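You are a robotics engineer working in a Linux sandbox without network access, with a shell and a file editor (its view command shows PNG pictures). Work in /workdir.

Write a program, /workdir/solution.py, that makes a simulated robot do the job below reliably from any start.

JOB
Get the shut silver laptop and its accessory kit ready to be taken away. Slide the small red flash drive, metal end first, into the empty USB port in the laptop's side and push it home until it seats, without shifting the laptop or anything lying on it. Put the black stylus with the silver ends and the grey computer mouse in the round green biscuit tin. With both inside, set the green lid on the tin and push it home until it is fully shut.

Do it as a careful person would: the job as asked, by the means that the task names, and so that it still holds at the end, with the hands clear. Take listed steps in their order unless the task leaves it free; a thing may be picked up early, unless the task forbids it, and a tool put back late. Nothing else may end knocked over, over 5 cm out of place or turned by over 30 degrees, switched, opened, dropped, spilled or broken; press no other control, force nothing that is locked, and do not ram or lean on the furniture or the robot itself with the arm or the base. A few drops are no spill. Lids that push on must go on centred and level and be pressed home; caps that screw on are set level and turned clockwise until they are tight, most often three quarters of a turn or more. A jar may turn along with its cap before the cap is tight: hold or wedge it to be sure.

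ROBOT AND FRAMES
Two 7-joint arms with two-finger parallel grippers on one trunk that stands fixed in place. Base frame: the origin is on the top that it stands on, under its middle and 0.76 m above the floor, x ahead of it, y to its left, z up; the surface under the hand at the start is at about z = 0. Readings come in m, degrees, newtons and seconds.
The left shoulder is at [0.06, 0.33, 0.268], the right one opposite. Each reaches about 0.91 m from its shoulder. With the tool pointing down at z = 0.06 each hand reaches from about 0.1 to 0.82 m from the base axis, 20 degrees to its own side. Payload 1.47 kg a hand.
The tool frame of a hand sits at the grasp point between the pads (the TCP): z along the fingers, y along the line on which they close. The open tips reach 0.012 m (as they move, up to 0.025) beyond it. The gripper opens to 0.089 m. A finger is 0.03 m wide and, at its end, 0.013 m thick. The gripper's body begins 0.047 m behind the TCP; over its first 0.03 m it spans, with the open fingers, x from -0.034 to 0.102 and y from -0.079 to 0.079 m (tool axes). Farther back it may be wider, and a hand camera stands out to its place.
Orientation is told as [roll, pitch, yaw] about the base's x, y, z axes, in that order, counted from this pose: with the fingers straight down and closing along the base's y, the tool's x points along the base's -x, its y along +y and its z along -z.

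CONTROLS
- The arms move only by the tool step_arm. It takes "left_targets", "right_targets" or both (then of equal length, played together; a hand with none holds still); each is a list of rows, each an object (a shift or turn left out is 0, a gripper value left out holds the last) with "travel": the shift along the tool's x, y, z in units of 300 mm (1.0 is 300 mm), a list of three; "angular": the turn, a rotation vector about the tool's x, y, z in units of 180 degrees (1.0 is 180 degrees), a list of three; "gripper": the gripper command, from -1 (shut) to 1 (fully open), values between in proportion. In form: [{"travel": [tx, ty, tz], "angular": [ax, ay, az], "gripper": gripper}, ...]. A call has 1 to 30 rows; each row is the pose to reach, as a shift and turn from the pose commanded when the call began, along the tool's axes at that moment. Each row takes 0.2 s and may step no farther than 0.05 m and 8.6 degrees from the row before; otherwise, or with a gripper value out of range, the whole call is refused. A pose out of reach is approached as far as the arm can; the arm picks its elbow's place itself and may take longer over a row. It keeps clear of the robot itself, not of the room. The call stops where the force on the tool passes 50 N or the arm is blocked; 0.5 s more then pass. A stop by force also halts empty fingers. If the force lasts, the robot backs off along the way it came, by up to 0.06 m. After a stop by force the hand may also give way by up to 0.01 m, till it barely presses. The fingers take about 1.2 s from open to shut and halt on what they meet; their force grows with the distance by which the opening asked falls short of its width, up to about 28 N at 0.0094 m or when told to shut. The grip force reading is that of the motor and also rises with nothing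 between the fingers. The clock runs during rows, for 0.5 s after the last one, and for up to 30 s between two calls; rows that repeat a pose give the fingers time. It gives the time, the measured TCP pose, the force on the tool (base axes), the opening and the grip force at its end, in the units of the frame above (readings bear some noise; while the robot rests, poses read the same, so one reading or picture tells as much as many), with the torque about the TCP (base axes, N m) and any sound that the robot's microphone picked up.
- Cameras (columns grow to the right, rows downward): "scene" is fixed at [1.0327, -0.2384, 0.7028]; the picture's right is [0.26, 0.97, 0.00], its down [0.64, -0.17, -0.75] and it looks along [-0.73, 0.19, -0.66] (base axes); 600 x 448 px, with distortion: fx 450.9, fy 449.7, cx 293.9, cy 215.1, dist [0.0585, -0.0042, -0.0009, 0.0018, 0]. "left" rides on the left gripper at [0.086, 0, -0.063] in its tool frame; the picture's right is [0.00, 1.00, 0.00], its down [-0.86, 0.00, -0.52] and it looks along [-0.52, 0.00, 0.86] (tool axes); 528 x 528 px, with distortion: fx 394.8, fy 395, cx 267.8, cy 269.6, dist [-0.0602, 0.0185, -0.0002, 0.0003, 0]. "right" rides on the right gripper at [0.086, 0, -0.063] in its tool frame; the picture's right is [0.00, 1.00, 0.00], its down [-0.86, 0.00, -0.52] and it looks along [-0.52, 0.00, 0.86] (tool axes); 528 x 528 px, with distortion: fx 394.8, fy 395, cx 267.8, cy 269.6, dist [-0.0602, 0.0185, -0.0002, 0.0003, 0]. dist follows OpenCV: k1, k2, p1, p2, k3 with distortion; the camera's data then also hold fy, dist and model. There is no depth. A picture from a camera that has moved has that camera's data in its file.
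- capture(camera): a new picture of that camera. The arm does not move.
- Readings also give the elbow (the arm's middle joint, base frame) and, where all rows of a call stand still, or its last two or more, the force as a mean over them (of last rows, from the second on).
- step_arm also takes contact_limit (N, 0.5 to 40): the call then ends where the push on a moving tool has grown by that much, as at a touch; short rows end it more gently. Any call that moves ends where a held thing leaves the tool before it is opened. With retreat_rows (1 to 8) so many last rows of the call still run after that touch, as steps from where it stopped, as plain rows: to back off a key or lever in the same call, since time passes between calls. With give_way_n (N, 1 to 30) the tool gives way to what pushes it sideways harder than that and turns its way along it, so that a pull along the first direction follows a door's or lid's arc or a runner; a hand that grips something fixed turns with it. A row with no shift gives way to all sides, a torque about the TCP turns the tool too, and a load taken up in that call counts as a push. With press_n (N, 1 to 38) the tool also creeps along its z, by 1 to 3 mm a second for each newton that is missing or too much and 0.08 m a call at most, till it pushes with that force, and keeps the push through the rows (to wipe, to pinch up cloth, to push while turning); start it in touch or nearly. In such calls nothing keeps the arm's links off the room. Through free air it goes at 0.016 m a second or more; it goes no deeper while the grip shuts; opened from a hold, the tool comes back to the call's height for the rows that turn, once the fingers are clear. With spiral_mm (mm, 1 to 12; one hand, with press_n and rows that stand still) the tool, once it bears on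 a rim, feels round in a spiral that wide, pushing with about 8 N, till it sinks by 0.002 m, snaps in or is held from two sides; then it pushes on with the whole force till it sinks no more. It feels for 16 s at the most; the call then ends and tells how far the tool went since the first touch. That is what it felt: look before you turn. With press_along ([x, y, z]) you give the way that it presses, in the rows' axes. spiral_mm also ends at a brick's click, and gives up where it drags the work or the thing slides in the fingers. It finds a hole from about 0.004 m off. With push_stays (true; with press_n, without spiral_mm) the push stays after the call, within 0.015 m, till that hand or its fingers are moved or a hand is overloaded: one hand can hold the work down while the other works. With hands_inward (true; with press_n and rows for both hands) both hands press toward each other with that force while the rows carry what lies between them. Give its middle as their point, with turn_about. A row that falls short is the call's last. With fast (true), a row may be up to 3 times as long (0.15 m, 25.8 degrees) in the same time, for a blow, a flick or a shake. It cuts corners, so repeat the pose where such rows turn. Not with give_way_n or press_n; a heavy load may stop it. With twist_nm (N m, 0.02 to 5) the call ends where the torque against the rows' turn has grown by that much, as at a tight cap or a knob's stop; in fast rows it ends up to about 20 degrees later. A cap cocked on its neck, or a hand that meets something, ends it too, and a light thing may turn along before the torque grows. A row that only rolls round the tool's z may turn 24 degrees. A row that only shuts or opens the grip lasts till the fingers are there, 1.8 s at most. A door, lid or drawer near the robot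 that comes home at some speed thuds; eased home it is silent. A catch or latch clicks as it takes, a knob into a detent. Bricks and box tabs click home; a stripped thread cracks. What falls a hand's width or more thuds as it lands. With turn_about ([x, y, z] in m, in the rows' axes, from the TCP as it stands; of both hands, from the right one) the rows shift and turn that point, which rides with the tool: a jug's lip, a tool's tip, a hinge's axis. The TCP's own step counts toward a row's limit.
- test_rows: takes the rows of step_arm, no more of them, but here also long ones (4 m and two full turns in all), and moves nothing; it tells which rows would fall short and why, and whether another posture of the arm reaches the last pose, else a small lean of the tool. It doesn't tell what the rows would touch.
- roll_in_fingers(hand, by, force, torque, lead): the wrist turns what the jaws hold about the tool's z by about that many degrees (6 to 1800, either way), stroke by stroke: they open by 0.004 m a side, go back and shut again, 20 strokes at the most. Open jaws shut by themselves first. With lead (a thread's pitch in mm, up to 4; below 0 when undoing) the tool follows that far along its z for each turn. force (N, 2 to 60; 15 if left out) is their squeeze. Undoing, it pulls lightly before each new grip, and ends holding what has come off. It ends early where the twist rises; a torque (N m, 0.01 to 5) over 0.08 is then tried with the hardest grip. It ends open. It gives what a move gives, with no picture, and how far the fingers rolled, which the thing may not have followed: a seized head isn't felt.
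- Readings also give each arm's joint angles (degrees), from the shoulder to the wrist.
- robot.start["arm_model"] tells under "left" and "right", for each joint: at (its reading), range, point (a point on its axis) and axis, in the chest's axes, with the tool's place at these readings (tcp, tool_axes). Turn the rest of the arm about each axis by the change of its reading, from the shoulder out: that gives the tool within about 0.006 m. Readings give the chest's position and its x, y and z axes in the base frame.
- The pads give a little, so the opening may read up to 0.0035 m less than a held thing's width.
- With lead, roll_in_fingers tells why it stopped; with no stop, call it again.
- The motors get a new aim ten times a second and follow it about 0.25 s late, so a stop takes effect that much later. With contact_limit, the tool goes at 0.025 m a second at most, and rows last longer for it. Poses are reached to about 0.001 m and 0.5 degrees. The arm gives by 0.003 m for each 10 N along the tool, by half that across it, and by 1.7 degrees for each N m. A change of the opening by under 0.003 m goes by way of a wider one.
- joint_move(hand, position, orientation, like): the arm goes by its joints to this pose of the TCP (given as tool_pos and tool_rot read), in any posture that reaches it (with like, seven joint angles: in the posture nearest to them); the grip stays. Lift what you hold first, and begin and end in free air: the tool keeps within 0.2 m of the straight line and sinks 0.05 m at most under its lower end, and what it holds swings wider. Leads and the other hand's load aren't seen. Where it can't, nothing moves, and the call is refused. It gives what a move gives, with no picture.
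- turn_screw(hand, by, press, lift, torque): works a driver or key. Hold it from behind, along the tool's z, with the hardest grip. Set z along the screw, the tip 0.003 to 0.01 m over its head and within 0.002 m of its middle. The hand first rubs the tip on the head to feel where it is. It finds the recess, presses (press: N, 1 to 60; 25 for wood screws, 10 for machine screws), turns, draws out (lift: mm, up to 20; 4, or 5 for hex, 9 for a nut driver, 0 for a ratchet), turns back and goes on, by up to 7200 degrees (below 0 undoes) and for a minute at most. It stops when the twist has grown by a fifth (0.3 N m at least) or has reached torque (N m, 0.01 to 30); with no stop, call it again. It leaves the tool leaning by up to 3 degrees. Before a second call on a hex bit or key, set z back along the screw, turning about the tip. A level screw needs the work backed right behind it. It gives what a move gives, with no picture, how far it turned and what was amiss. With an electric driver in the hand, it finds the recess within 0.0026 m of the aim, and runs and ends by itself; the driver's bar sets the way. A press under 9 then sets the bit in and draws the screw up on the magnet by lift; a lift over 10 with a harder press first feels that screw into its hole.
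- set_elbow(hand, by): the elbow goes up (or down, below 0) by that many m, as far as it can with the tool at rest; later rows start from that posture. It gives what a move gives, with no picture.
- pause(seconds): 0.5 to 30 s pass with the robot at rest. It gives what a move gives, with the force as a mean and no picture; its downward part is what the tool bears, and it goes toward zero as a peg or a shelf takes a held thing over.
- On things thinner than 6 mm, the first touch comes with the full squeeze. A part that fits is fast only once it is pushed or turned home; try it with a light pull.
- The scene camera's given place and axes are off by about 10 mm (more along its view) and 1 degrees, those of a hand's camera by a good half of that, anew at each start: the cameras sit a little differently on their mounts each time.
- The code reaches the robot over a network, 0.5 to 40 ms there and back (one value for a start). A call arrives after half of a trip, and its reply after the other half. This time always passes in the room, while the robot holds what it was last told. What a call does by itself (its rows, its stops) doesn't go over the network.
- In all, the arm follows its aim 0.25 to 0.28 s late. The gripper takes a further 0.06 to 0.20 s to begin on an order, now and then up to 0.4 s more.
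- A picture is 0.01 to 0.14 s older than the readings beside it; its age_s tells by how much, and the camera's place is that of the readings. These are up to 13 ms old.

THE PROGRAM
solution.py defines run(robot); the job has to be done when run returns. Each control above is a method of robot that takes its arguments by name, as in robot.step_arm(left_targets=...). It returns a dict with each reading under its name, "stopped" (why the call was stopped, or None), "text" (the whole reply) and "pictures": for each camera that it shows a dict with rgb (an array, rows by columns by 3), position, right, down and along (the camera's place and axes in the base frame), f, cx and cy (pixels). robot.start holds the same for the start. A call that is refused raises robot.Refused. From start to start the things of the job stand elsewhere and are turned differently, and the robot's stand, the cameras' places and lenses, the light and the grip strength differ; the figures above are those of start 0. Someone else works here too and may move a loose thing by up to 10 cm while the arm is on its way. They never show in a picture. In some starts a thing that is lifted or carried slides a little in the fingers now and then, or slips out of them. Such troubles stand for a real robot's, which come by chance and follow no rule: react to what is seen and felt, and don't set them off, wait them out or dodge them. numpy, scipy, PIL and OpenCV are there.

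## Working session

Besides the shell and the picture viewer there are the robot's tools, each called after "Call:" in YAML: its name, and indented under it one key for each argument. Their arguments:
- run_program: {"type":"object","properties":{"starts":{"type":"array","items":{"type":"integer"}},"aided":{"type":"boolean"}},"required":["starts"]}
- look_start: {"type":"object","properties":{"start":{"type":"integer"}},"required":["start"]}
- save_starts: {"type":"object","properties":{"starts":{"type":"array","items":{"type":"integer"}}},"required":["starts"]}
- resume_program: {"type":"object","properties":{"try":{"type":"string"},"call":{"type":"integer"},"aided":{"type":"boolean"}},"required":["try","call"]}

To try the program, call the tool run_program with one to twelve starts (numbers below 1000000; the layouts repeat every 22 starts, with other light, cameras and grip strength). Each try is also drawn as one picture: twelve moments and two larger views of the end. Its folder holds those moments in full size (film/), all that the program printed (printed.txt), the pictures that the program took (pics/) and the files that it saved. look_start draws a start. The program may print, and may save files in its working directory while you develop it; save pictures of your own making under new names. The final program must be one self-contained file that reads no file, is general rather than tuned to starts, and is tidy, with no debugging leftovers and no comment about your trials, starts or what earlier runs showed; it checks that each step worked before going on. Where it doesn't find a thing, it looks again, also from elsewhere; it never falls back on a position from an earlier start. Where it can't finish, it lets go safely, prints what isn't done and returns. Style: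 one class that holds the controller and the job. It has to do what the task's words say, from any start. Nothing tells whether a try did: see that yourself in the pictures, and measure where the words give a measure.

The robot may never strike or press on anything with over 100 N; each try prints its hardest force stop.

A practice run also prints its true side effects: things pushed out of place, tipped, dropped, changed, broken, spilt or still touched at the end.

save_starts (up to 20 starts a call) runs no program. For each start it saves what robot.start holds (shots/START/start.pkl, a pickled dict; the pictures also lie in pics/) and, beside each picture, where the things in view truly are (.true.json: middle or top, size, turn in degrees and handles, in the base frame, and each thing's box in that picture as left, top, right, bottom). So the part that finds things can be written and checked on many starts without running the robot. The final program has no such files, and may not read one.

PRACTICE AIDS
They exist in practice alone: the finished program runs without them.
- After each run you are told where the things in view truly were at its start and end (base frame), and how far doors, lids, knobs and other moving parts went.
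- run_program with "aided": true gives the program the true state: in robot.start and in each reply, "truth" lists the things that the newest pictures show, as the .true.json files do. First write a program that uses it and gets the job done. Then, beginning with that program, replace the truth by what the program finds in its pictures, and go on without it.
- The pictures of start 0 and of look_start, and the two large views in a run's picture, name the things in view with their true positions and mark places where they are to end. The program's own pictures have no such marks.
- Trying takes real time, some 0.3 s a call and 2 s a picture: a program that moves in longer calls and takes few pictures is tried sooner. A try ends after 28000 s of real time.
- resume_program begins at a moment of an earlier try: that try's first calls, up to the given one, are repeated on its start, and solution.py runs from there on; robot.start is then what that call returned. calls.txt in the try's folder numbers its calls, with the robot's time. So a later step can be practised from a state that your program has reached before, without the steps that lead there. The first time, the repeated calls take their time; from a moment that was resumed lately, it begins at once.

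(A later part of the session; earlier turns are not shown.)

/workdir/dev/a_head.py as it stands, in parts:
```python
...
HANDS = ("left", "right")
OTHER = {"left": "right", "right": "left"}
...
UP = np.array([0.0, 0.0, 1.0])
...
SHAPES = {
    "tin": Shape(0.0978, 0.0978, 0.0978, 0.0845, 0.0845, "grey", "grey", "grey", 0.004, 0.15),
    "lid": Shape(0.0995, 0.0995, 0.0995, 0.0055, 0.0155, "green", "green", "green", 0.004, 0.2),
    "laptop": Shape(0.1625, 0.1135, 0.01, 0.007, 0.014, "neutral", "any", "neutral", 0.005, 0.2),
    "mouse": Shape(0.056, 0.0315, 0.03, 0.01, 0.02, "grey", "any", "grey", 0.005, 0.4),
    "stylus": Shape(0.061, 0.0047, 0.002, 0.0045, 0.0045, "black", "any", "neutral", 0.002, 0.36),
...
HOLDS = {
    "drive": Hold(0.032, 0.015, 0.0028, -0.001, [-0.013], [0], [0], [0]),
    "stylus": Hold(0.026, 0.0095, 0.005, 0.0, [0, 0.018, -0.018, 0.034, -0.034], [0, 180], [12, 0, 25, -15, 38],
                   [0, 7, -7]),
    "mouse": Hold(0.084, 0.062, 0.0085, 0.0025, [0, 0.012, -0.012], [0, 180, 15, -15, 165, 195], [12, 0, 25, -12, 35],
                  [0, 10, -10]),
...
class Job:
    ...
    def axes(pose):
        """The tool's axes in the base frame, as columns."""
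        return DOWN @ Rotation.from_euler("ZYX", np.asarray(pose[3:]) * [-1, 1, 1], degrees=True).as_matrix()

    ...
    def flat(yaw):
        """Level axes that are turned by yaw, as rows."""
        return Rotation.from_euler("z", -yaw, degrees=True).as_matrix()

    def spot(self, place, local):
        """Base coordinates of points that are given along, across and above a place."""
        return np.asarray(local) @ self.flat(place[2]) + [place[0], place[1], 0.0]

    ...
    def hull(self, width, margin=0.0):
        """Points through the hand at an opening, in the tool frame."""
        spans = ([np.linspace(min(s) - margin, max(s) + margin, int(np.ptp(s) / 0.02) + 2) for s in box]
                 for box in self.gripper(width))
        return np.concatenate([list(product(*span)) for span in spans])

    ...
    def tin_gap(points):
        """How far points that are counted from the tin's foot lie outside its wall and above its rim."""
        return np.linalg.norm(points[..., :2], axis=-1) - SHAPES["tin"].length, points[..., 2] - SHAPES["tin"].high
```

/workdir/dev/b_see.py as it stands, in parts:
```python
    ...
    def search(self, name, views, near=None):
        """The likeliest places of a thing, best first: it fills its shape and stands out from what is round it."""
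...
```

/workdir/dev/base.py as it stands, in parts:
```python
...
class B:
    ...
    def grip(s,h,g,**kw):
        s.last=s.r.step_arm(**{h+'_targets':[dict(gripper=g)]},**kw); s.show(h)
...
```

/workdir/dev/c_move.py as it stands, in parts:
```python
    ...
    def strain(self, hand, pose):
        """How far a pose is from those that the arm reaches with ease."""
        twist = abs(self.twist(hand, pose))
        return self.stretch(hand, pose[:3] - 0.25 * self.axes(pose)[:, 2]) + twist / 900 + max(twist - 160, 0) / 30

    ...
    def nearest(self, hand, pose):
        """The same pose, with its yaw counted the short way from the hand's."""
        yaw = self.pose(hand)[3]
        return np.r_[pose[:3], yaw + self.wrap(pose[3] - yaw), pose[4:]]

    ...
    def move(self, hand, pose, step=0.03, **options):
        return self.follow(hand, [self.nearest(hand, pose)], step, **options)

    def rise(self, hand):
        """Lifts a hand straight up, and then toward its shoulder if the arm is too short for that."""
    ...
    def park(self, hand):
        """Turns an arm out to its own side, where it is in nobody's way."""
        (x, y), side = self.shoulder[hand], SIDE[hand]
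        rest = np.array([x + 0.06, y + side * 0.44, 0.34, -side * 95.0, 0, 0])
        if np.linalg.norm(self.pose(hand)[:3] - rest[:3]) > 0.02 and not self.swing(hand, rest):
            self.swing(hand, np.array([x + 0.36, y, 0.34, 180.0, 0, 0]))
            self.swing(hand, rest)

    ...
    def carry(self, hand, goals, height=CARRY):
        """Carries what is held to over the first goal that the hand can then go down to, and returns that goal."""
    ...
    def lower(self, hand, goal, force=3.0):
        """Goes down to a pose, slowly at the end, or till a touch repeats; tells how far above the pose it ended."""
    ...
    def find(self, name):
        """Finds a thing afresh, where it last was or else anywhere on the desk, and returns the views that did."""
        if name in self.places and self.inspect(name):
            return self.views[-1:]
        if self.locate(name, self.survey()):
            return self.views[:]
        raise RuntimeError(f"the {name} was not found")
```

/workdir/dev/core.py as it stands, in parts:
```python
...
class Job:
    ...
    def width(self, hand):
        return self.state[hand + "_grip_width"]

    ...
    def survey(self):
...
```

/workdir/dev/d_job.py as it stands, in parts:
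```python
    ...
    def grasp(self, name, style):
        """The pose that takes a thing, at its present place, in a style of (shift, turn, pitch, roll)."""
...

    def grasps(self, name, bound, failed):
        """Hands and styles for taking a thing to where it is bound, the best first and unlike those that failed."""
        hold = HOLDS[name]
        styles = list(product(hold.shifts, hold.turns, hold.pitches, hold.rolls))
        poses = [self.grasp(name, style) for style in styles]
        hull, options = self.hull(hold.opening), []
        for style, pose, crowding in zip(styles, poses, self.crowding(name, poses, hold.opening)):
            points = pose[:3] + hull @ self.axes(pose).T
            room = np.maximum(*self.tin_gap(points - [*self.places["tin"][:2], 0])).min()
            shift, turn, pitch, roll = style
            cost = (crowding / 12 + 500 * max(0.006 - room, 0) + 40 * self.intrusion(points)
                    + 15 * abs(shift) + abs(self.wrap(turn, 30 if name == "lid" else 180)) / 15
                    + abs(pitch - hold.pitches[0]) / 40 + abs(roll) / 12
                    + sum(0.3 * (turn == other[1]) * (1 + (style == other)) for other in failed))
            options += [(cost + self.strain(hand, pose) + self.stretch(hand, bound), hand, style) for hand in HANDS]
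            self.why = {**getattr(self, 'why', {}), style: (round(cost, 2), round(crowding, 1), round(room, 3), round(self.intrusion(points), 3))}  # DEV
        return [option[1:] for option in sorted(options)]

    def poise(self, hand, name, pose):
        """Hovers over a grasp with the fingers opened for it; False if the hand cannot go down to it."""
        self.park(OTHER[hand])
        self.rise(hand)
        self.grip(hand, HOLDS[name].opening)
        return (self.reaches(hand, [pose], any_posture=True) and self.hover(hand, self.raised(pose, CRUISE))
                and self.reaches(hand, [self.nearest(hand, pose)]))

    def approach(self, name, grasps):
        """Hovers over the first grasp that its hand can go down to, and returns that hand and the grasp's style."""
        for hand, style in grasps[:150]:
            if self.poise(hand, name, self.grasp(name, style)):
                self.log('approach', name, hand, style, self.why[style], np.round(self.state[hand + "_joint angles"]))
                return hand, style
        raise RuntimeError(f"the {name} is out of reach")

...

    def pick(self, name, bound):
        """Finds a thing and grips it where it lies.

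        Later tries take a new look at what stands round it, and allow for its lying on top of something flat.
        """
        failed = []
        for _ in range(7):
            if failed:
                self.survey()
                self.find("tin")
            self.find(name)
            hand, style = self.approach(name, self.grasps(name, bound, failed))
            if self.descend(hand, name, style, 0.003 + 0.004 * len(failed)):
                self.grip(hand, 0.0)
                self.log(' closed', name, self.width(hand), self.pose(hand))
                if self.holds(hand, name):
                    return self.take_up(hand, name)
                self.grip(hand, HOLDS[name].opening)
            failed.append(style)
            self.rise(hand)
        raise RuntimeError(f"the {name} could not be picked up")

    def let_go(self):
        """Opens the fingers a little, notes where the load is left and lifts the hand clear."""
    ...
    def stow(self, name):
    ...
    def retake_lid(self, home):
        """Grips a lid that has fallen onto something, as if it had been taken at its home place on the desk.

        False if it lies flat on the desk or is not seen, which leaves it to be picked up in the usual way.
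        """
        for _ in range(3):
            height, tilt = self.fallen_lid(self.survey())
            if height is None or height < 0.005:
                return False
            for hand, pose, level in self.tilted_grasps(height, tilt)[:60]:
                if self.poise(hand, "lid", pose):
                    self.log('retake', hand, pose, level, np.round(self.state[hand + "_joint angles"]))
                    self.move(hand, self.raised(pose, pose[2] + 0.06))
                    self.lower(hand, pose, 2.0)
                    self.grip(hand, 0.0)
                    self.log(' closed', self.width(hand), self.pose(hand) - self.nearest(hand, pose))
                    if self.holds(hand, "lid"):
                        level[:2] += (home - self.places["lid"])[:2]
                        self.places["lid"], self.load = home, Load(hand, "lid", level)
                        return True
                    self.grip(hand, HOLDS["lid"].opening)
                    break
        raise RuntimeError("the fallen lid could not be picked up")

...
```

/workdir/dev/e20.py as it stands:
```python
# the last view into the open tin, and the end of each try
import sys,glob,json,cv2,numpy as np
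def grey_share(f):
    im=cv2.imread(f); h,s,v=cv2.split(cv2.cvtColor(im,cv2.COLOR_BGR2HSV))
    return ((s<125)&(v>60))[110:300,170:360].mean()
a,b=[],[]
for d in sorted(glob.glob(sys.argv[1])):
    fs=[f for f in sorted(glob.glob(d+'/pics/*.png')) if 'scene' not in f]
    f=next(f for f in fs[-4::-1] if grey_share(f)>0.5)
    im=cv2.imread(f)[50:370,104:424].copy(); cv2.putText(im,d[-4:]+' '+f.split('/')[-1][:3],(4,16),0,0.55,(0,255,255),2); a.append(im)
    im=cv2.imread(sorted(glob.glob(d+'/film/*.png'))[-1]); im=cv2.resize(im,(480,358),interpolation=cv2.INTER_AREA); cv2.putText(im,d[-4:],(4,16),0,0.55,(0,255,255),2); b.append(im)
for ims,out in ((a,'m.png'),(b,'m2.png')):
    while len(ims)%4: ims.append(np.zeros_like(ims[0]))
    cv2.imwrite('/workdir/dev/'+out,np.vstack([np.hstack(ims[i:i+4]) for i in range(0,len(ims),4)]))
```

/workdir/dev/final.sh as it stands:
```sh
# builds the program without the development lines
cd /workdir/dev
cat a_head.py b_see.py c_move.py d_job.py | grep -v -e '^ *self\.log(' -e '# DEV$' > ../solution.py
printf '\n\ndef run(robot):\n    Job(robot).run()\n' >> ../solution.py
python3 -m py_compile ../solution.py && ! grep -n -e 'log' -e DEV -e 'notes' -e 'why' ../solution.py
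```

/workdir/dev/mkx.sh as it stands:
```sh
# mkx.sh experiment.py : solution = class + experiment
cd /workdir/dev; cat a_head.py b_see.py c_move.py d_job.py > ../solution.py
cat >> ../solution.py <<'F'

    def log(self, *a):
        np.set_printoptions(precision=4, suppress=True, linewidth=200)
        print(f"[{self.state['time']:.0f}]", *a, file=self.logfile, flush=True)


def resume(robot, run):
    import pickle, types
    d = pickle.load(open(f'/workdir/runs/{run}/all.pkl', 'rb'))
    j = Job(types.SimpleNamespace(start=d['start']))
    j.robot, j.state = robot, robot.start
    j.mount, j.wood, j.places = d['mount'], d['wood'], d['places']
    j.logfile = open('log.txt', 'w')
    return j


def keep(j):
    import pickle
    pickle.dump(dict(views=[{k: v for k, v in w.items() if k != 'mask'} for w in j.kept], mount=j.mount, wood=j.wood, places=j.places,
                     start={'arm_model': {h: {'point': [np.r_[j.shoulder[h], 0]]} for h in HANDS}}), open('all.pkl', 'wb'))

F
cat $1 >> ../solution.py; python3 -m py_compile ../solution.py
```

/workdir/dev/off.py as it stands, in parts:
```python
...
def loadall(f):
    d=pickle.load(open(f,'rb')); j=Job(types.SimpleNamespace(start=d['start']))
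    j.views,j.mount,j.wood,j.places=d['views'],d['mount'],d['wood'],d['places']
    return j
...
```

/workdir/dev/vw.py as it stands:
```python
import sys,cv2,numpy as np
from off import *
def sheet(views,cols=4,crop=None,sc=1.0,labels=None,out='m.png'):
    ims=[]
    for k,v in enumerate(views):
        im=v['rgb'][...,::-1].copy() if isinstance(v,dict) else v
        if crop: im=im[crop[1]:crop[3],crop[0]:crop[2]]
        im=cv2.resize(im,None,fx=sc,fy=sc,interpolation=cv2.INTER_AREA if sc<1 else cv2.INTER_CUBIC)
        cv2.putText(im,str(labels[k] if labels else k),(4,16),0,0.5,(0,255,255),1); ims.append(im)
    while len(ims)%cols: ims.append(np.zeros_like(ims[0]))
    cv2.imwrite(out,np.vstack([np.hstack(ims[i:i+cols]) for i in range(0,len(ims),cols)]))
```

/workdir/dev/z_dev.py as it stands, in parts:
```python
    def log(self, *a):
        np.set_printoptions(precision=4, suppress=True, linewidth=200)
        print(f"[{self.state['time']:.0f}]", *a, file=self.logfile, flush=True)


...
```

View /workdir/dev/m.png

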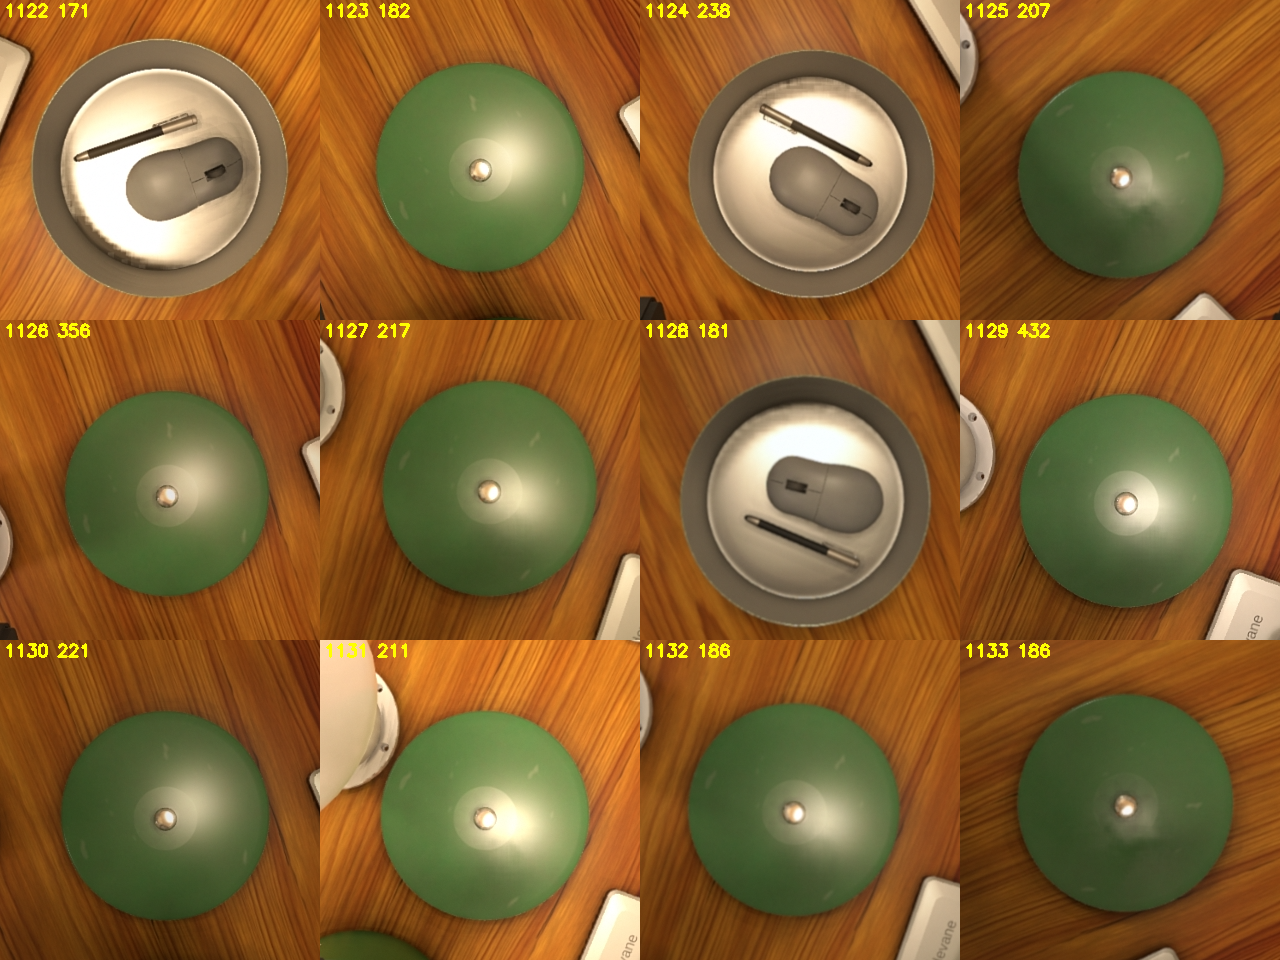

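View /workdir/dev/m2.png

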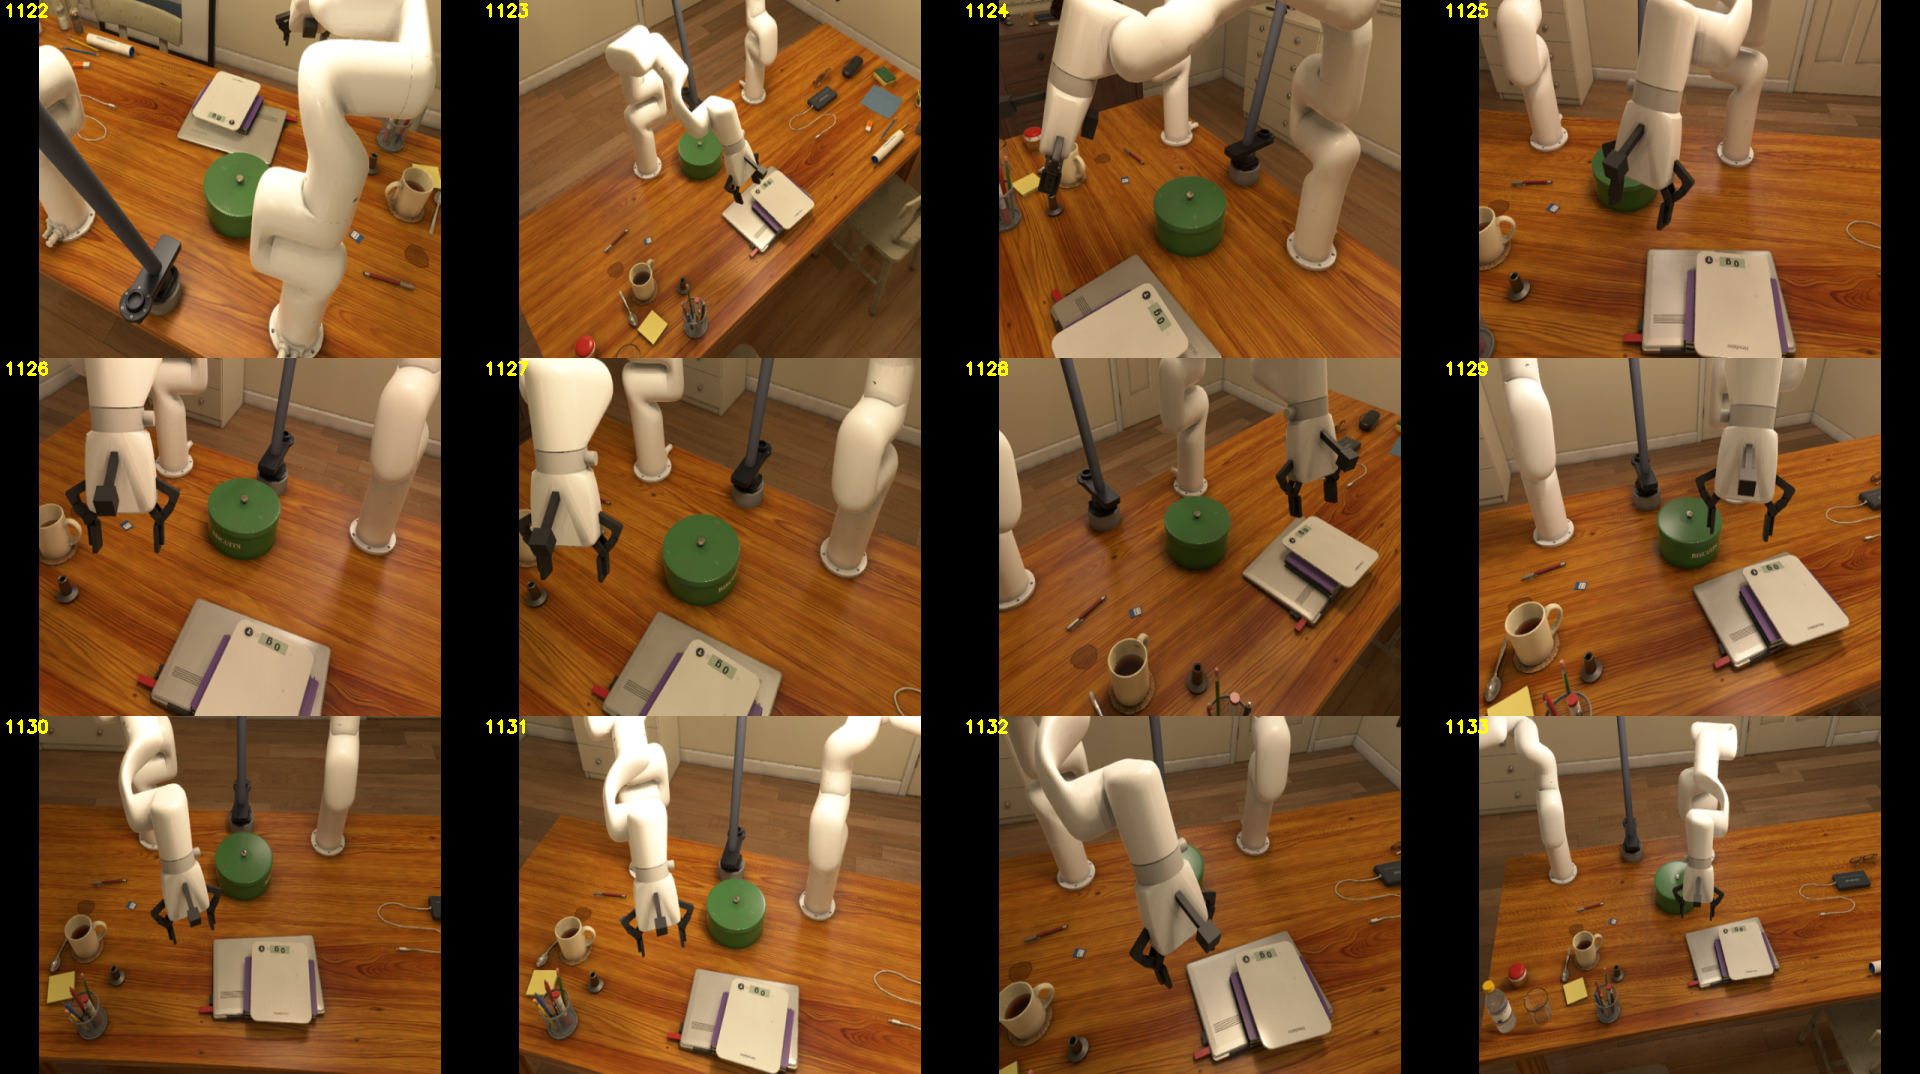

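```bash
cd /workdir; python3 - <<'E'
s=open('dev/e20.py').read()
s=s.replace("((s<125)&(v>60))","((s<125)&(v>60)&(im[...,2]>=im[...,1]))")
open('dev/e20.py','w').write(s)
E
python3 dev/e20.py 'runs/048_*113[03]'; sh dev/final.sh; awk 'length>120' solution.py; wc -l solution.py; python3 -m pyflakes solution.py 2>&1 | head
```

```text
194:        tint, cool, light = np.log(green / red * wood[0] / wood[1]), blue / green, green / wood[1]
347:        """Fits the lid to the green in the views however it lies, notes its place and gives its height and axes."""
373:        shade = np.log(self.colours(view, grid).sum(axis=0))
411:        slope = ndimage.gaussian_gradient_magnitude(np.log(self.colours(view, floor).sum(axis=0)), 1.0)
779:        """Opens the fingers a little, notes where the load is left and lifts the hand clear."""
1063 solution.py
python3.13: No module named pyflakes
```

View /workdir/dev/m.png

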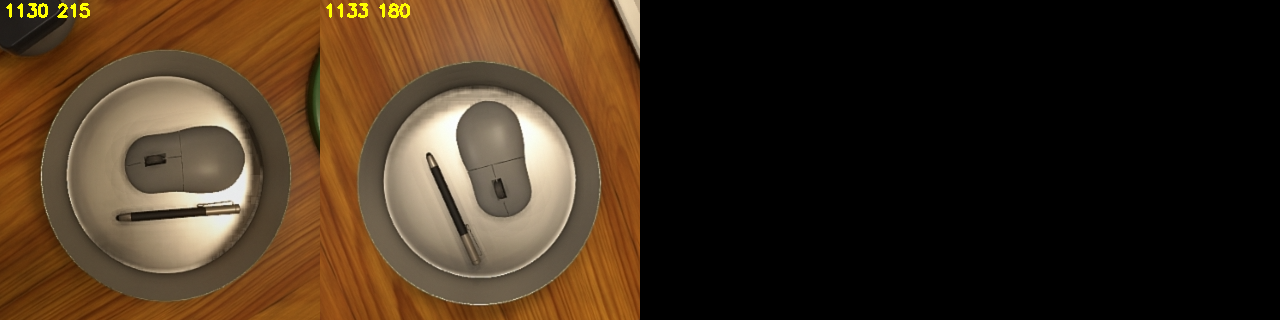

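```bash
cd /workdir/dev; grep 'in tin stylus' ../runs/048_start1127/log.txt; t=$(grep 'in tin stylus' ../runs/048_start1127/log.txt | sed 's/^\[\([0-9]*\)\].*/\1/'); awk -v t=$t '$2>=t-2 && $2<=t+1' ../runs/048_start1127/calls.txt
cat > x6.py <<'E'
def run(robot):
    j = resume(robot, RUN)
    j.places[NAME] = np.array(HOME)
    j.survey(); j.find('tin')
    plain = j.lay_in
    drops = list(DROPS)
    def lay_in():
        if not drops:
            return plain()
        dx, dy = drops.pop(0)
        hand, name, taken = j.load
        goals = [np.r_[j.places['tin'][:2] + [dx, dy], 0.16, taken[3] + t, taken[4:]] for t in (0, 45, -45, 90, -90, 180)]
        g = j.carry(hand, goals)
        j.log('DROP at', dx, dy, g is not None)
        j.grip(hand, j.width(hand) + 0.015); j.grip(hand, 0.0)
        return False
    j.lay_in = lay_in
    try:
        j.stow(NAME)
        j.log('DONE')
    except RuntimeError as e:
        j.log('TROUBLE', e)
    keep(j)
E
cp x6.py x7.py; echo "RUN, NAME, HOME, DROPS = '048_start1127', 'mouse', [0.373, -0.189, 23.0], [(0, -0.115), (0.02, -0.105), (0.0, -0.125), (-0.03, -0.1)]" >> x7.py; sh mkx.sh x7.py
```

```text
[230] in tin stylus 1.0 [  0.049   0.021 108.   ]
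147 228.8 s step_arm
148 229.8 s pause
149 229.8 s capture
```

Call:
resume_program:
  try: "048_start1127"
  call: 149

```text
start 1127: the program ran to its end; ended at 959 s after 545 calls; force stops 0; side effects: mouse was dropped, not set down; picture: runs/049_start1127/film.png
truly, at the start (base frame, m): stylus middle [0.162, -0.213, 0.005], turned -109.0 degrees; tin top [0.298, 0.012, 0.004], turned 174.0 degrees; computer mouse middle [0.373, -0.189, 0.019], turned -67.0 degrees; biscuit tin middle [0.298, 0.012, 0.043], turned 174.0 degrees; kitchen scale tare button middle [0.503, 0.135, 0.06], slid to -0.0 (shut 0.0, open 0.002); kitchen scale middle [0.589, 0.19, 0.053], turned -90.0 degrees; laptop lid middle [0.548, 0.15, 0.014], turned to -0.0 degrees (shut 0.0, open 105.0); notebook middle [0.59, 0.19, 0.037], turned 0.0 degrees; lid middle [0.28, 0.31, 0.017], turned -90.0 degrees; memory card middle [0.342, -0.315, 0.001], turned -20.0 degrees; laptop middle [0.55, 0.15, 0.007], turned -85.0 degrees; notebook middle [0.59, 0.19, 0.025], turned 0.0 degrees; flash drive middle [0.486, -0.12, 0.004], turned -90.0 degrees; mug middle [0.48, -0.41, 0.053], turned 115.0 degrees; stylus middle [0.262, -0.41, 0.005], turned -82.0 degrees; memory card middle [0.625, -0.002, 0.009], turned 5.0 degrees
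truly, at the end (base frame, m): stylus middle [0.346, 0.03, 0.009], turned -71.0 degrees; tin top [0.298, 0.012, 0.004], turned 174.0 degrees; computer mouse middle [0.247, -0.108, 0.019], turned -122.0 degrees; biscuit tin middle [0.298, 0.012, 0.043], turned 174.0 degrees; memory card middle [0.342, -0.315, 0.001], turned -20.0 degrees; stylus middle [0.262, -0.41, 0.005], turned -82.0 degrees; kitchen scale tare button middle [0.503, 0.135, 0.06], slid to -0.0 (shut 0.0, open 0.002); mug middle [0.48, -0.41, 0.053], turned 115.0 degrees; charging cord middle [0.373, 0.634, 0.002]
truly, parts that move: kitchen scale tare button slides from 0 (shut) to 2 (open) mm: -0 at the start, -0 to -0 on the way, -0 at the end; laptop lid turns from 0 (shut) to 105 (open) degrees: -0 at the start, -0 to -0 on the way, -0 at the end; kitchen timer dial turns from 0 (shut) to 355 (open) degrees: 0 at the start, 0 to 0 on the way, 0 at the end
```

```bash
cd /workdir; cut -c1-175 runs/049_start1127/log.txt; cd dev; python3 - <<'E'
from vw import *
j=loadall('../runs/049_start1127/all.pkl')
V=[v for v in j.views if abs(v['pose'][0]-0.33)<0.005 and abs(v['pose'][1]+0.13)<0.005]
W=[v for v in j.views if v['pose'][2]<0.2]
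sheet(V[:4]+W[-8:],4,None,0.6)
E
```

```text
[284]   locate tin True [ 0.2981  0.0125 -0.    ] 0.99/1.00 0.99/1.00
[294]   locate mouse True [ 0.3735 -0.1904 21.4096] 0.95/0.90 0.95/0.90
[301] approach mouse right (0, 180, 12, 0) (np.float64(0.0), np.float64(0.0), np.float64(0.042), 0) [-11. -43.  29. 145.  23.  63. -17.]
[304]   locate mouse True [ 0.3727 -0.1889 23.2533] 0.93/0.84 0.93/0.85
[304]  descend mouse shift [-0.8234  1.4132  0.      1.8437  0.      0.    ]
[311]   locate mouse True [ 0.3728 -0.1894 23.3174] 0.69/0.73 0.69/0.74
[311]  descend mouse shift [ 0.1166 -0.4664  0.      0.0641  0.      0.    ]
[313]  closed mouse 0.0628 [   0.3701   -0.1898    0.0276 -156.7      11.9      -0.3   ]
[316] DROP at 0 -0.115 True
[320] set down mouse False 0.0
[329]   locate tin True [ 0.298   0.0122 -0.0001] 0.99/1.00 0.99/1.00
[329] in tin mouse 0.52 [-0.004  0.049  0.   ]
[338]   locate mouse False [ 0.2984 -0.1023 23.2533] 0.23/0.51
[347]   locate mouse False [ 0.2984 -0.1023 23.2533] 0.23/0.53
[398]   locate mouse True [  0.2651  -0.3022 151.0006] 0.90/0.98 0.43/0.53 0.35/0.37
[405] approach mouse right (-0.012, 180, 12, 0) (np.float64(0.18), np.float64(0.0), np.float64(0.145), 0) [  15.  -45.  -11.  145.   -1.   89. -144.]
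[407]   locate mouse True [  0.2643  -0.3015 143.993 ] 0.82/0.91 0.82/0.91
[407]  descend mouse shift [-1.7415 -0.8368  0.     -7.0076  0.      0.    ]
[415]   locate mouse True [  0.2686  -0.3004 153.5001] 0.66/0.96 0.66/0.96
[415]  descend mouse shift [5.5467 3.1842 0.     9.5072 0.     0.    ]
[417]  closed mouse 0.0608 [  0.2759  -0.3081   0.0262 -36.3     11.7     -0.2   ]
[421] DROP at 0.02 -0.105 True
[424] set down mouse False 0.0
[433]   locate tin True [0.2981 0.0129 0.0002] 0.75/0.87 0.75/0.87
[433] in tin mouse 0.53 [  0.013   0.048 164.   ]
[442]   locate mouse True [  0.2475  -0.1083 148.8773] 0.63/0.87
[451] approach mouse right (-0.012, 165, 35, -10) (np.float64(13.61), np.float64(9.8), np.float64(-0.014), 0) [  12.  -40.    6.  149.   39.   81. -125.]
[454]   locate mouse True [  0.2455  -0.1082 146.6077] 0.59/0.81 0.62/0.81
[454]  descend mouse shift [-2.448  -0.3291  0.     -2.2696  0.      0.    ]
[457]   stop right [  0.2584  -0.1212   0.0894 -47.6     35.1    -10.    ] stopped in row 3 (right hand): the force on the tool changed by as much as was asked; the  None
[458]   stop right [  0.2589  -0.1212   0.0892 -47.5     35.1    -10.1   ] stopped in row 1 (right hand): the force on the tool changed by as much as was asked; the  None
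[517]   locate tin True [ 0.2978  0.0126 -0.    ] 0.75/0.87 0.75/0.87
[526]   locate mouse True [  0.247   -0.1082 147.0285] 0.57/0.83 0.62/0.83
[535] approach mouse right (-0.012, 165, 35, -10) (np.float64(13.55), np.float64(7.1), np.float64(-0.014), 0) [  12.  -41.    5.  150.   40.   80. -124.]
[538]   locate mouse True [  0.2458  -0.1078 146.0409] 0.61/0.79 0.62/0.79
[538]  descend mouse shift [-1.4749  0.2034  0.     -0.9875  0.      0.    ]
[541]   stop right [  0.2592  -0.1215   0.0878 -48.5     35.     -10.1   ] stopped in row 3 (right hand): the force on the tool changed by as much as was asked; the  None
[542]   stop right [  0.2592  -0.1215   0.0879 -48.5     35.     -10.1   ] stopped in row 1 (right hand): the force on the tool changed by as much as was asked; the  None
[601]   locate tin True [0.2978 0.0127 0.0001] 0.75/0.87 0.75/0.87
[609]   locate mouse True [  0.2469  -0.1082 147.174 ] 0.57/0.84 0.62/0.84
[617] approach mouse right (-0.012, 165, 35, -10) (np.float64(14.26), np.float64(8.8), np.float64(-0.013), 0) [  12.  -41.    6.  150.   40.   80. -124.]
[620]   locate mouse True [  0.2459  -0.1078 146.0728] 0.61/0.78 0.62/0.78
[620]  descend mouse shift [-1.2387  0.2222 -0.     -1.1012  0.      0.    ]
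[623]   stop right [  0.2595  -0.1196   0.0906 -48.5     35.1     -9.8   ] stopped in row 3 (right hand): the force on the tool changed by as much as was asked; the  None
[624]   stop right [  0.2599  -0.1197   0.0901 -48.6     35.1     -9.9   ] stopped in row 1 (right hand): the force on the tool changed by as much as was asked; the  None
[684]   locate tin True [0.298  0.0128 0.0001] 0.75/0.87 0.75/0.87
[691]   locate mouse True [  0.2469  -0.1084 147.2973] 0.57/0.81 0.62/0.81
[700] approach mouse right (-0.012, 165, 25, -10) (np.float64(14.48), np.float64(10.1), np.float64(-0.015), 0) [   8.  -45.   14.  150.   37.   79. -121.]
[702]   locate mouse True [  0.2456  -0.1076 146.3542] 0.61/0.80 0.62/0.80
[702]  descend mouse shift [-1.5464  0.6076  0.     -0.9431  0.      0.    ]
[706]   stop right [  0.2582  -0.1194   0.0902 -48.1     24.7    -10.1   ] stopped in row 3 (right hand): the force on the tool changed by as much as was asked; the  None
[706]   stop right [  0.2599  -0.1189   0.09   -48.2     24.7    -10.3   ] stopped in row 1 (right hand): the force on the tool changed by as much as was asked; the  None
[765]   locate tin True [0.2981 0.0129 0.0002] 0.75/0.87 0.75/0.87
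[772]   locate mouse True [  0.2471  -0.1083 147.0509] 0.57/0.82 0.62/0.82
[777] approach mouse left (-0.012, -15, -12, 10) (np.float64(14.78), np.float64(13.1), np.float64(-0.016), 0) [64. 15.  6. 89. -7. 91. 21.]
[780]   locate mouse True [  0.2451  -0.1073 146.2747] 0.52/0.76 0.62/0.77
[780]  descend mouse shift [-2.0487  0.9441  0.     -0.7762  0.      0.    ]
[783]   stop left [  0.2569  -0.1184   0.09   131.9    -12.      10.2   ] stopped in row 3 (left hand): the force on the tool changed by as much as was asked; the c None
[784]   stop left [  0.2566  -0.1186   0.0899 131.9    -12.      10.2   ] stopped in row 1 (left hand): the force on the tool changed by as much as was asked; the c None
[847]   locate tin True [ 0.2977  0.0124 -0.0001] 0.75/0.88 0.75/0.88
[855]   locate mouse True [  0.247   -0.1083 147.162 ] 0.57/0.84 0.62/0.84
[864] approach mouse right (-0.012, 165, 35, -10) (np.float64(15.13), np.float64(7.1), np.float64(-0.014), 0) [  12.  -40.    5.  150.   40.   80. -124.]
[866]   locate mouse True [  0.2459  -0.1079 146.072 ] 0.60/0.79 0.62/0.79
[866]  descend mouse shift [-1.3223  0.186  -0.     -1.0899  0.      0.    ]
[870]   stop right [  0.2592  -0.1203   0.0893 -48.6     35.1     -9.9   ] stopped in row 3 (right hand): the force on the tool changed by as much as was asked; the  None
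[871]   stop right [  0.2602  -0.1202   0.0884 -48.5     35.1    -10.3   ] stopped in row 1 (right hand): the force on the tool changed by as much as was asked; the  None
[932]   locate tin True [ 0.2981  0.0125 -0.0001] 0.75/0.88 0.75/0.88
[942]   locate mouse True [  0.2472  -0.1084 147.3768] 0.57/0.80 0.62/0.80
[951] approach mouse right (-0.012, 165, 25, -10) (np.float64(15.54), np.float64(10.1), np.float64(-0.015), 0) [   8.  -46.   14.  149.   37.   79. -121.]
[953]   locate mouse True [  0.2458  -0.1077 146.4601] 0.61/0.81 0.62/0.81
[953]  descend mouse shift [-1.6068  0.5013  0.     -0.9167  0.      0.    ]
[956]   stop right [  0.2573  -0.1188   0.0904 -48.1     25.4    -10.1   ] stopped in row 3 (right hand): the force on the tool changed by as much as was asked; the  None
[957]   stop right [  0.2575  -0.1189   0.0898 -48.1     25.4    -10.1   ] stopped in row 1 (right hand): the force on the tool changed by as much as was asked; the  None
[959] TROUBLE the mouse could not be picked up
```

View /workdir/dev/m.png

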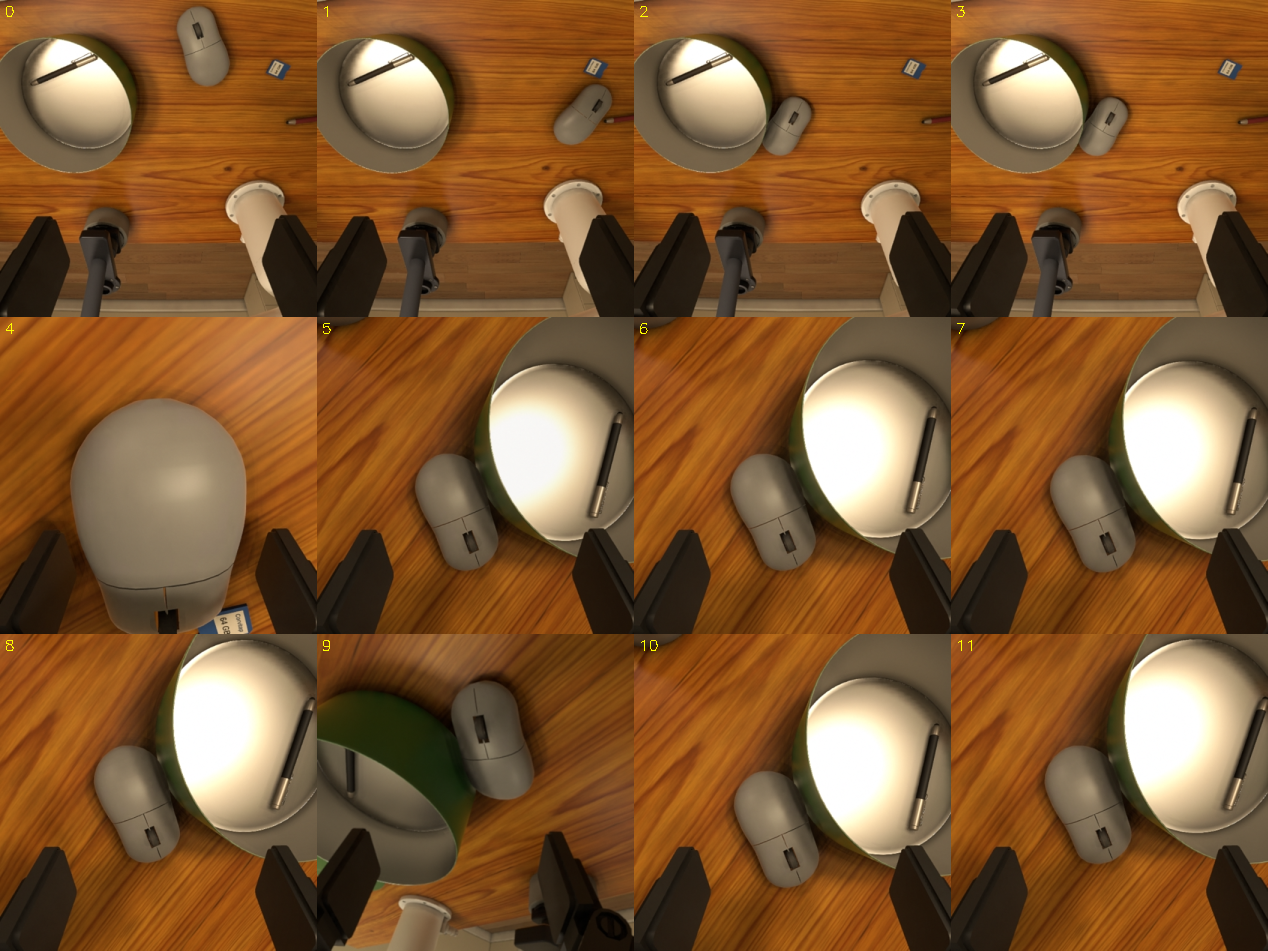

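```bash
cd /workdir/dev; mkdir -p old/v23; cp a_head.py b_see.py c_move.py d_job.py old/v23/
echo "room of chosen grasps (lowest):"; cat ../runs/0{29,30,34,39,42,48}_*/log.txt | grep '\] approach' | sed 's/np.float64//g' | awk -F'[()]' '{print $0}' | python3 -c "
import sys,re
r=[]
for l in sys.stdin:
    m=re.search(r'approach (\w+).*?\) \(\(([-\d.]+)\), \(([-\d.]+)\), \(([-\d.]+)\)',l)
    if m: r.append((float(m[4]),m[1]))
print(len(r),sorted(r)[:12])"
python3 - <<'E'
s=open('d_job.py').read()
s=s.replace('''    def grasps(self, name, bound, failed):
''','''    def room(self, pose, width):
        """How far the hand at a pose and an opening stays from the tin."""
        points = pose[:3] + self.hull(width) @ self.axes(pose).T
        return np.maximum(*self.tin_gap(points - [*self.places["tin"][:2], 0])).min()

    def grasps(self, name, bound, failed):
''')
s=s.replace('''            points = pose[:3] + hull @ self.axes(pose).T
            room = np.maximum(*self.tin_gap(points - [*self.places["tin"][:2], 0])).min()
''','''            points, room = pose[:3] + hull @ self.axes(pose).T, self.room(pose, hold.opening)
''')
s=s.replace('''    def poise(self, hand, name, pose):
        """Hovers over a grasp with the fingers opened for it; False if the hand cannot go down to it."""
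        self.park(OTHER[hand])
        self.rise(hand)
        self.grip(hand, HOLDS[name].opening)
''','''    def poise(self, hand, pose, width):
        """Hovers over a pose with the fingers at an opening; False if the hand cannot go down to it."""
        self.park(OTHER[hand])
        self.rise(hand)
        self.grip(hand, width)
''')
s=s.replace("self.poise(hand, name, self.grasp(name, style))","self.poise(hand, self.grasp(name, style), HOLDS[name].opening)")
s=s.replace('self.poise(hand, "lid", pose)','self.poise(hand, pose, HOLDS["lid"].opening)')
s=s.replace('''    def pick(self, name, bound):
''','''    def make_room(self, name):
        """Draws the tin a little away from a thing that lies against its wall, with the shut fingers hooked inside."""
        dx, dy = (self.places["tin"] - self.places[name])[:2]
        away = np.r_[self.places["tin"][:2], np.degrees(np.arctan2(dy, dx))]
        poses = [np.r_[self.spot(away, [0.06, 0, SHAPES["tin"].high]), away[2] + turn, 0, 0] for turn in (0, 180)]
        for hand, pose in sorted(product(HANDS, poses), key=lambda option: self.strain(*option)):
            if self.poise(hand, pose, 0.0):
                way = np.r_[self.flat(away[2])[0], 0, 0, 0]
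                if self.lower(hand, pose) < 0.005:
                    self.move(hand, pose + 0.056 * way, 0.004, contact_limit=5.0)
                    self.log('made room', self.pose(hand) - self.nearest(hand, pose), self.state[hand + '_ft_force'])
                    self.move(hand, self.pose(hand) - 0.01 * way)
                return self.rise(hand)

    def pick(self, name, bound):
''')
s=s.replace('''            failed.append(style)
            self.rise(hand)
''','''            failed.append(style)
            self.rise(hand)
            if self.room(self.grasp(name, style), HOLDS[name].opening) < 0:
                self.make_room(name)
''')
open('d_job.py','w').write(s)
E
cp x6.py x7.py; echo "RUN, NAME, HOME, DROPS = '048_start1127', 'mouse', [0.247, -0.108, 148.0], []" >> x7.py; sh mkx.sh x7.py; awk '$2>=422 && $2<=434' ../runs/049_start1127/calls.txt
```

```text
room of chosen grasps (lowest):
359 [(0.002, 'stylus'), (0.005, 'stylus'), (0.005, 'stylus'), (0.006, 'mouse'), (0.006, 'mouse'), (0.006, 'mouse'), (0.006, 'mouse'), (0.006, 'mouse'), (0.006, 'mouse'), (0.006, 'stylus'), (0.007, 'drive'), (0.007, 'drive')]
291 422.2 s step_arm
292 424.4 s step_arm
293 425.9 s step_arm
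294 428.0 s step_arm
295 429.9 s joint_move
296 432.2 s step_arm
297 433.3 s pause
298 433.3 s capture
```

Call:
resume_program:
  try: "049_start1127"
  call: 294

```text
start 1127: the program ran to its end; ended at 536 s after 80 calls; force stops 0; side effects: mouse tipped; picture: runs/050_start1127/film.png
truly, at the start (base frame, m): stylus middle [0.162, -0.213, 0.005], turned -109.0 degrees; tin top [0.298, 0.012, 0.004], turned 174.0 degrees; computer mouse middle [0.373, -0.189, 0.019], turned -67.0 degrees; biscuit tin middle [0.298, 0.012, 0.043], turned 174.0 degrees; kitchen scale tare button middle [0.503, 0.135, 0.06], slid to -0.0 (shut 0.0, open 0.002); kitchen scale middle [0.589, 0.19, 0.053], turned -90.0 degrees; laptop lid middle [0.548, 0.15, 0.014], turned to -0.0 degrees (shut 0.0, open 105.0); notebook middle [0.59, 0.19, 0.037], turned 0.0 degrees; lid middle [0.28, 0.31, 0.017], turned -90.0 degrees; memory card middle [0.342, -0.315, 0.001], turned -20.0 degrees; laptop middle [0.55, 0.15, 0.007], turned -85.0 degrees; notebook middle [0.59, 0.19, 0.025], turned 0.0 degrees; flash drive middle [0.486, -0.12, 0.004], turned -90.0 degrees; mug middle [0.48, -0.41, 0.053], turned 115.0 degrees; stylus middle [0.262, -0.41, 0.005], turned -82.0 degrees; memory card middle [0.625, -0.002, 0.009], turned 5.0 degrees
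truly, at the end (base frame, m): stylus middle [0.349, 0.031, 0.008], turned -70.0 degrees; tin top [0.298, 0.012, 0.004], turned 174.0 degrees; computer mouse middle [0.311, -0.01, 0.022], turned 30.0 degrees; biscuit tin middle [0.298, 0.012, 0.043], turned 174.0 degrees; kitchen scale tare button middle [0.503, 0.135, 0.06], slid to -0.0 (shut 0.0, open 0.002); laptop lid middle [0.548, 0.15, 0.014], turned to -0.0 degrees (shut 0.0, open 105.0); laptop middle [0.55, 0.15, 0.007], turned -85.0 degrees; memory card middle [0.625, -0.002, 0.009], turned 5.0 degrees; kitchen scale middle [0.589, 0.19, 0.053], turned -90.0 degrees; memory card middle [0.342, -0.315, 0.001], turned -20.0 degrees; notebook middle [0.59, 0.19, 0.037], turned 0.0 degrees; notebook middle [0.59, 0.19, 0.025], turned 0.0 degrees; flash drive middle [0.654, -0.018, 0.009], turned 5.0 degrees; lid middle [0.28, 0.31, 0.017], turned -90.0 degrees; charging cord middle [0.373, 0.634, 0.002]
truly, parts that move: kitchen scale tare button slides from 0 (shut) to 2 (open) mm: -0 at the start, -0 to -0 on the way, -0 at the end; laptop lid turns from 0 (shut) to 105 (open) degrees: -0 at the start, -0 to -0 on the way, -0 at the end; kitchen timer dial turns from 0 (shut) to 355 (open) degrees: 0 at the start, 0 to 0 on the way, 0 at the end
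```

```bash
cd /workdir; cut -c1-175 runs/050_start1127/log.txt; cd dev; python3 - <<'E'
from vw import *
j=loadall('../runs/050_start1127/all.pkl')
V=[v for v in j.views if abs(v['pose'][0]-0.33)<0.005 and abs(v['pose'][1]+0.13)<0.005]
sheet(V[:1]+j.views[14:17]+j.views[-1:],3,None,0.75)
E
```

```text
[486]   locate tin True [ 0.2981  0.0124 -0.    ] 0.99/1.00 0.99/1.00
[494]   locate mouse True [  0.2839  -0.1956 106.5739] 0.94/0.89
[500] approach mouse left (0, 0, 12, 0) (np.float64(0.0), np.float64(0.0), np.float64(0.021), 0) [ 63.   9.   4. 103.   1.  57.  -8.]
[502]   locate mouse True [  0.2813  -0.1916 103.3137] 0.93/0.88 0.93/0.89
[502]  descend mouse shift [-2.5331  3.9857  0.     -3.2602  0.      0.    ]
[510]   locate mouse True [  0.2835  -0.1941 104.5043] 0.65/0.72 0.65/0.72
[510]  descend mouse shift [ 2.1465 -2.5221 -0.      1.1906  0.      0.    ]
[513]  closed mouse 0.0633 [  0.2796  -0.1892   0.0271 103.3     12.       0.1   ]
[513] berth mouse 0.22 (np.float64(0.28852484184085836), array([  0.3076,  -0.0052,   0.0312, 118.3   ,  12.    ,   0.    ]))
[517]   locate tin True [ 0.2985  0.0113 -0.0001] 0.49/0.76 0.62/0.76
[525]   stop left [  0.3077  -0.0051   0.0314 118.1     11.9      0.    ] stopped in row 5 (left hand): the force on the tool changed by as much as was asked; the c None
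[525]  lowered 0.00024445073869728065 0.0633
[536]   locate tin True [ 0.2981  0.0126 -0.0001] 1.00/1.00 1.00/1.00
[536] in tin mouse 1.0 [  0.012  -0.021 120.   ]
[536] DONE
```

View /workdir/dev/m.png

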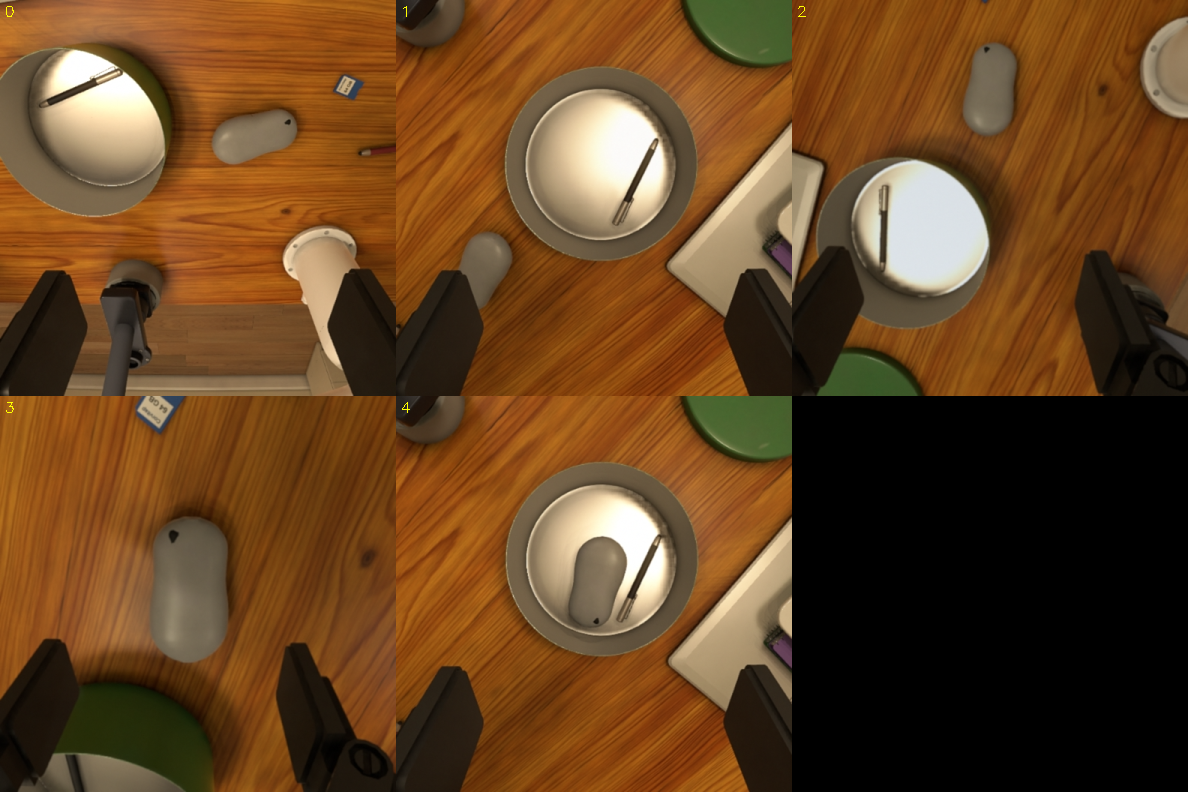

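```bash
cd /workdir/dev; cat > x8.py <<'E'
def run(robot):
    j = resume(robot, RUN)
    j.places[NAME] = np.array(HOME)
    j.survey()
    for _ in range(COUNT):
        j.find('tin')
        j.places['fake'] = 2 * j.places['tin'] - j.places[NAME]
        j.make_room('fake')
    j.find('tin')
    j.log('SET UP')
    try:
        j.stow(NAME)
        j.log('DONE')
    except RuntimeError as e:
        j.log('TROUBLE', e)
    keep(j)
E
cp x8.py x7.py; echo "RUN, NAME, HOME, COUNT = '048_start1127', 'mouse', [0.373, -0.189, 23.0], 3" >> x7.py; sh mkx.sh x7.py
```

```text
(no output)
```

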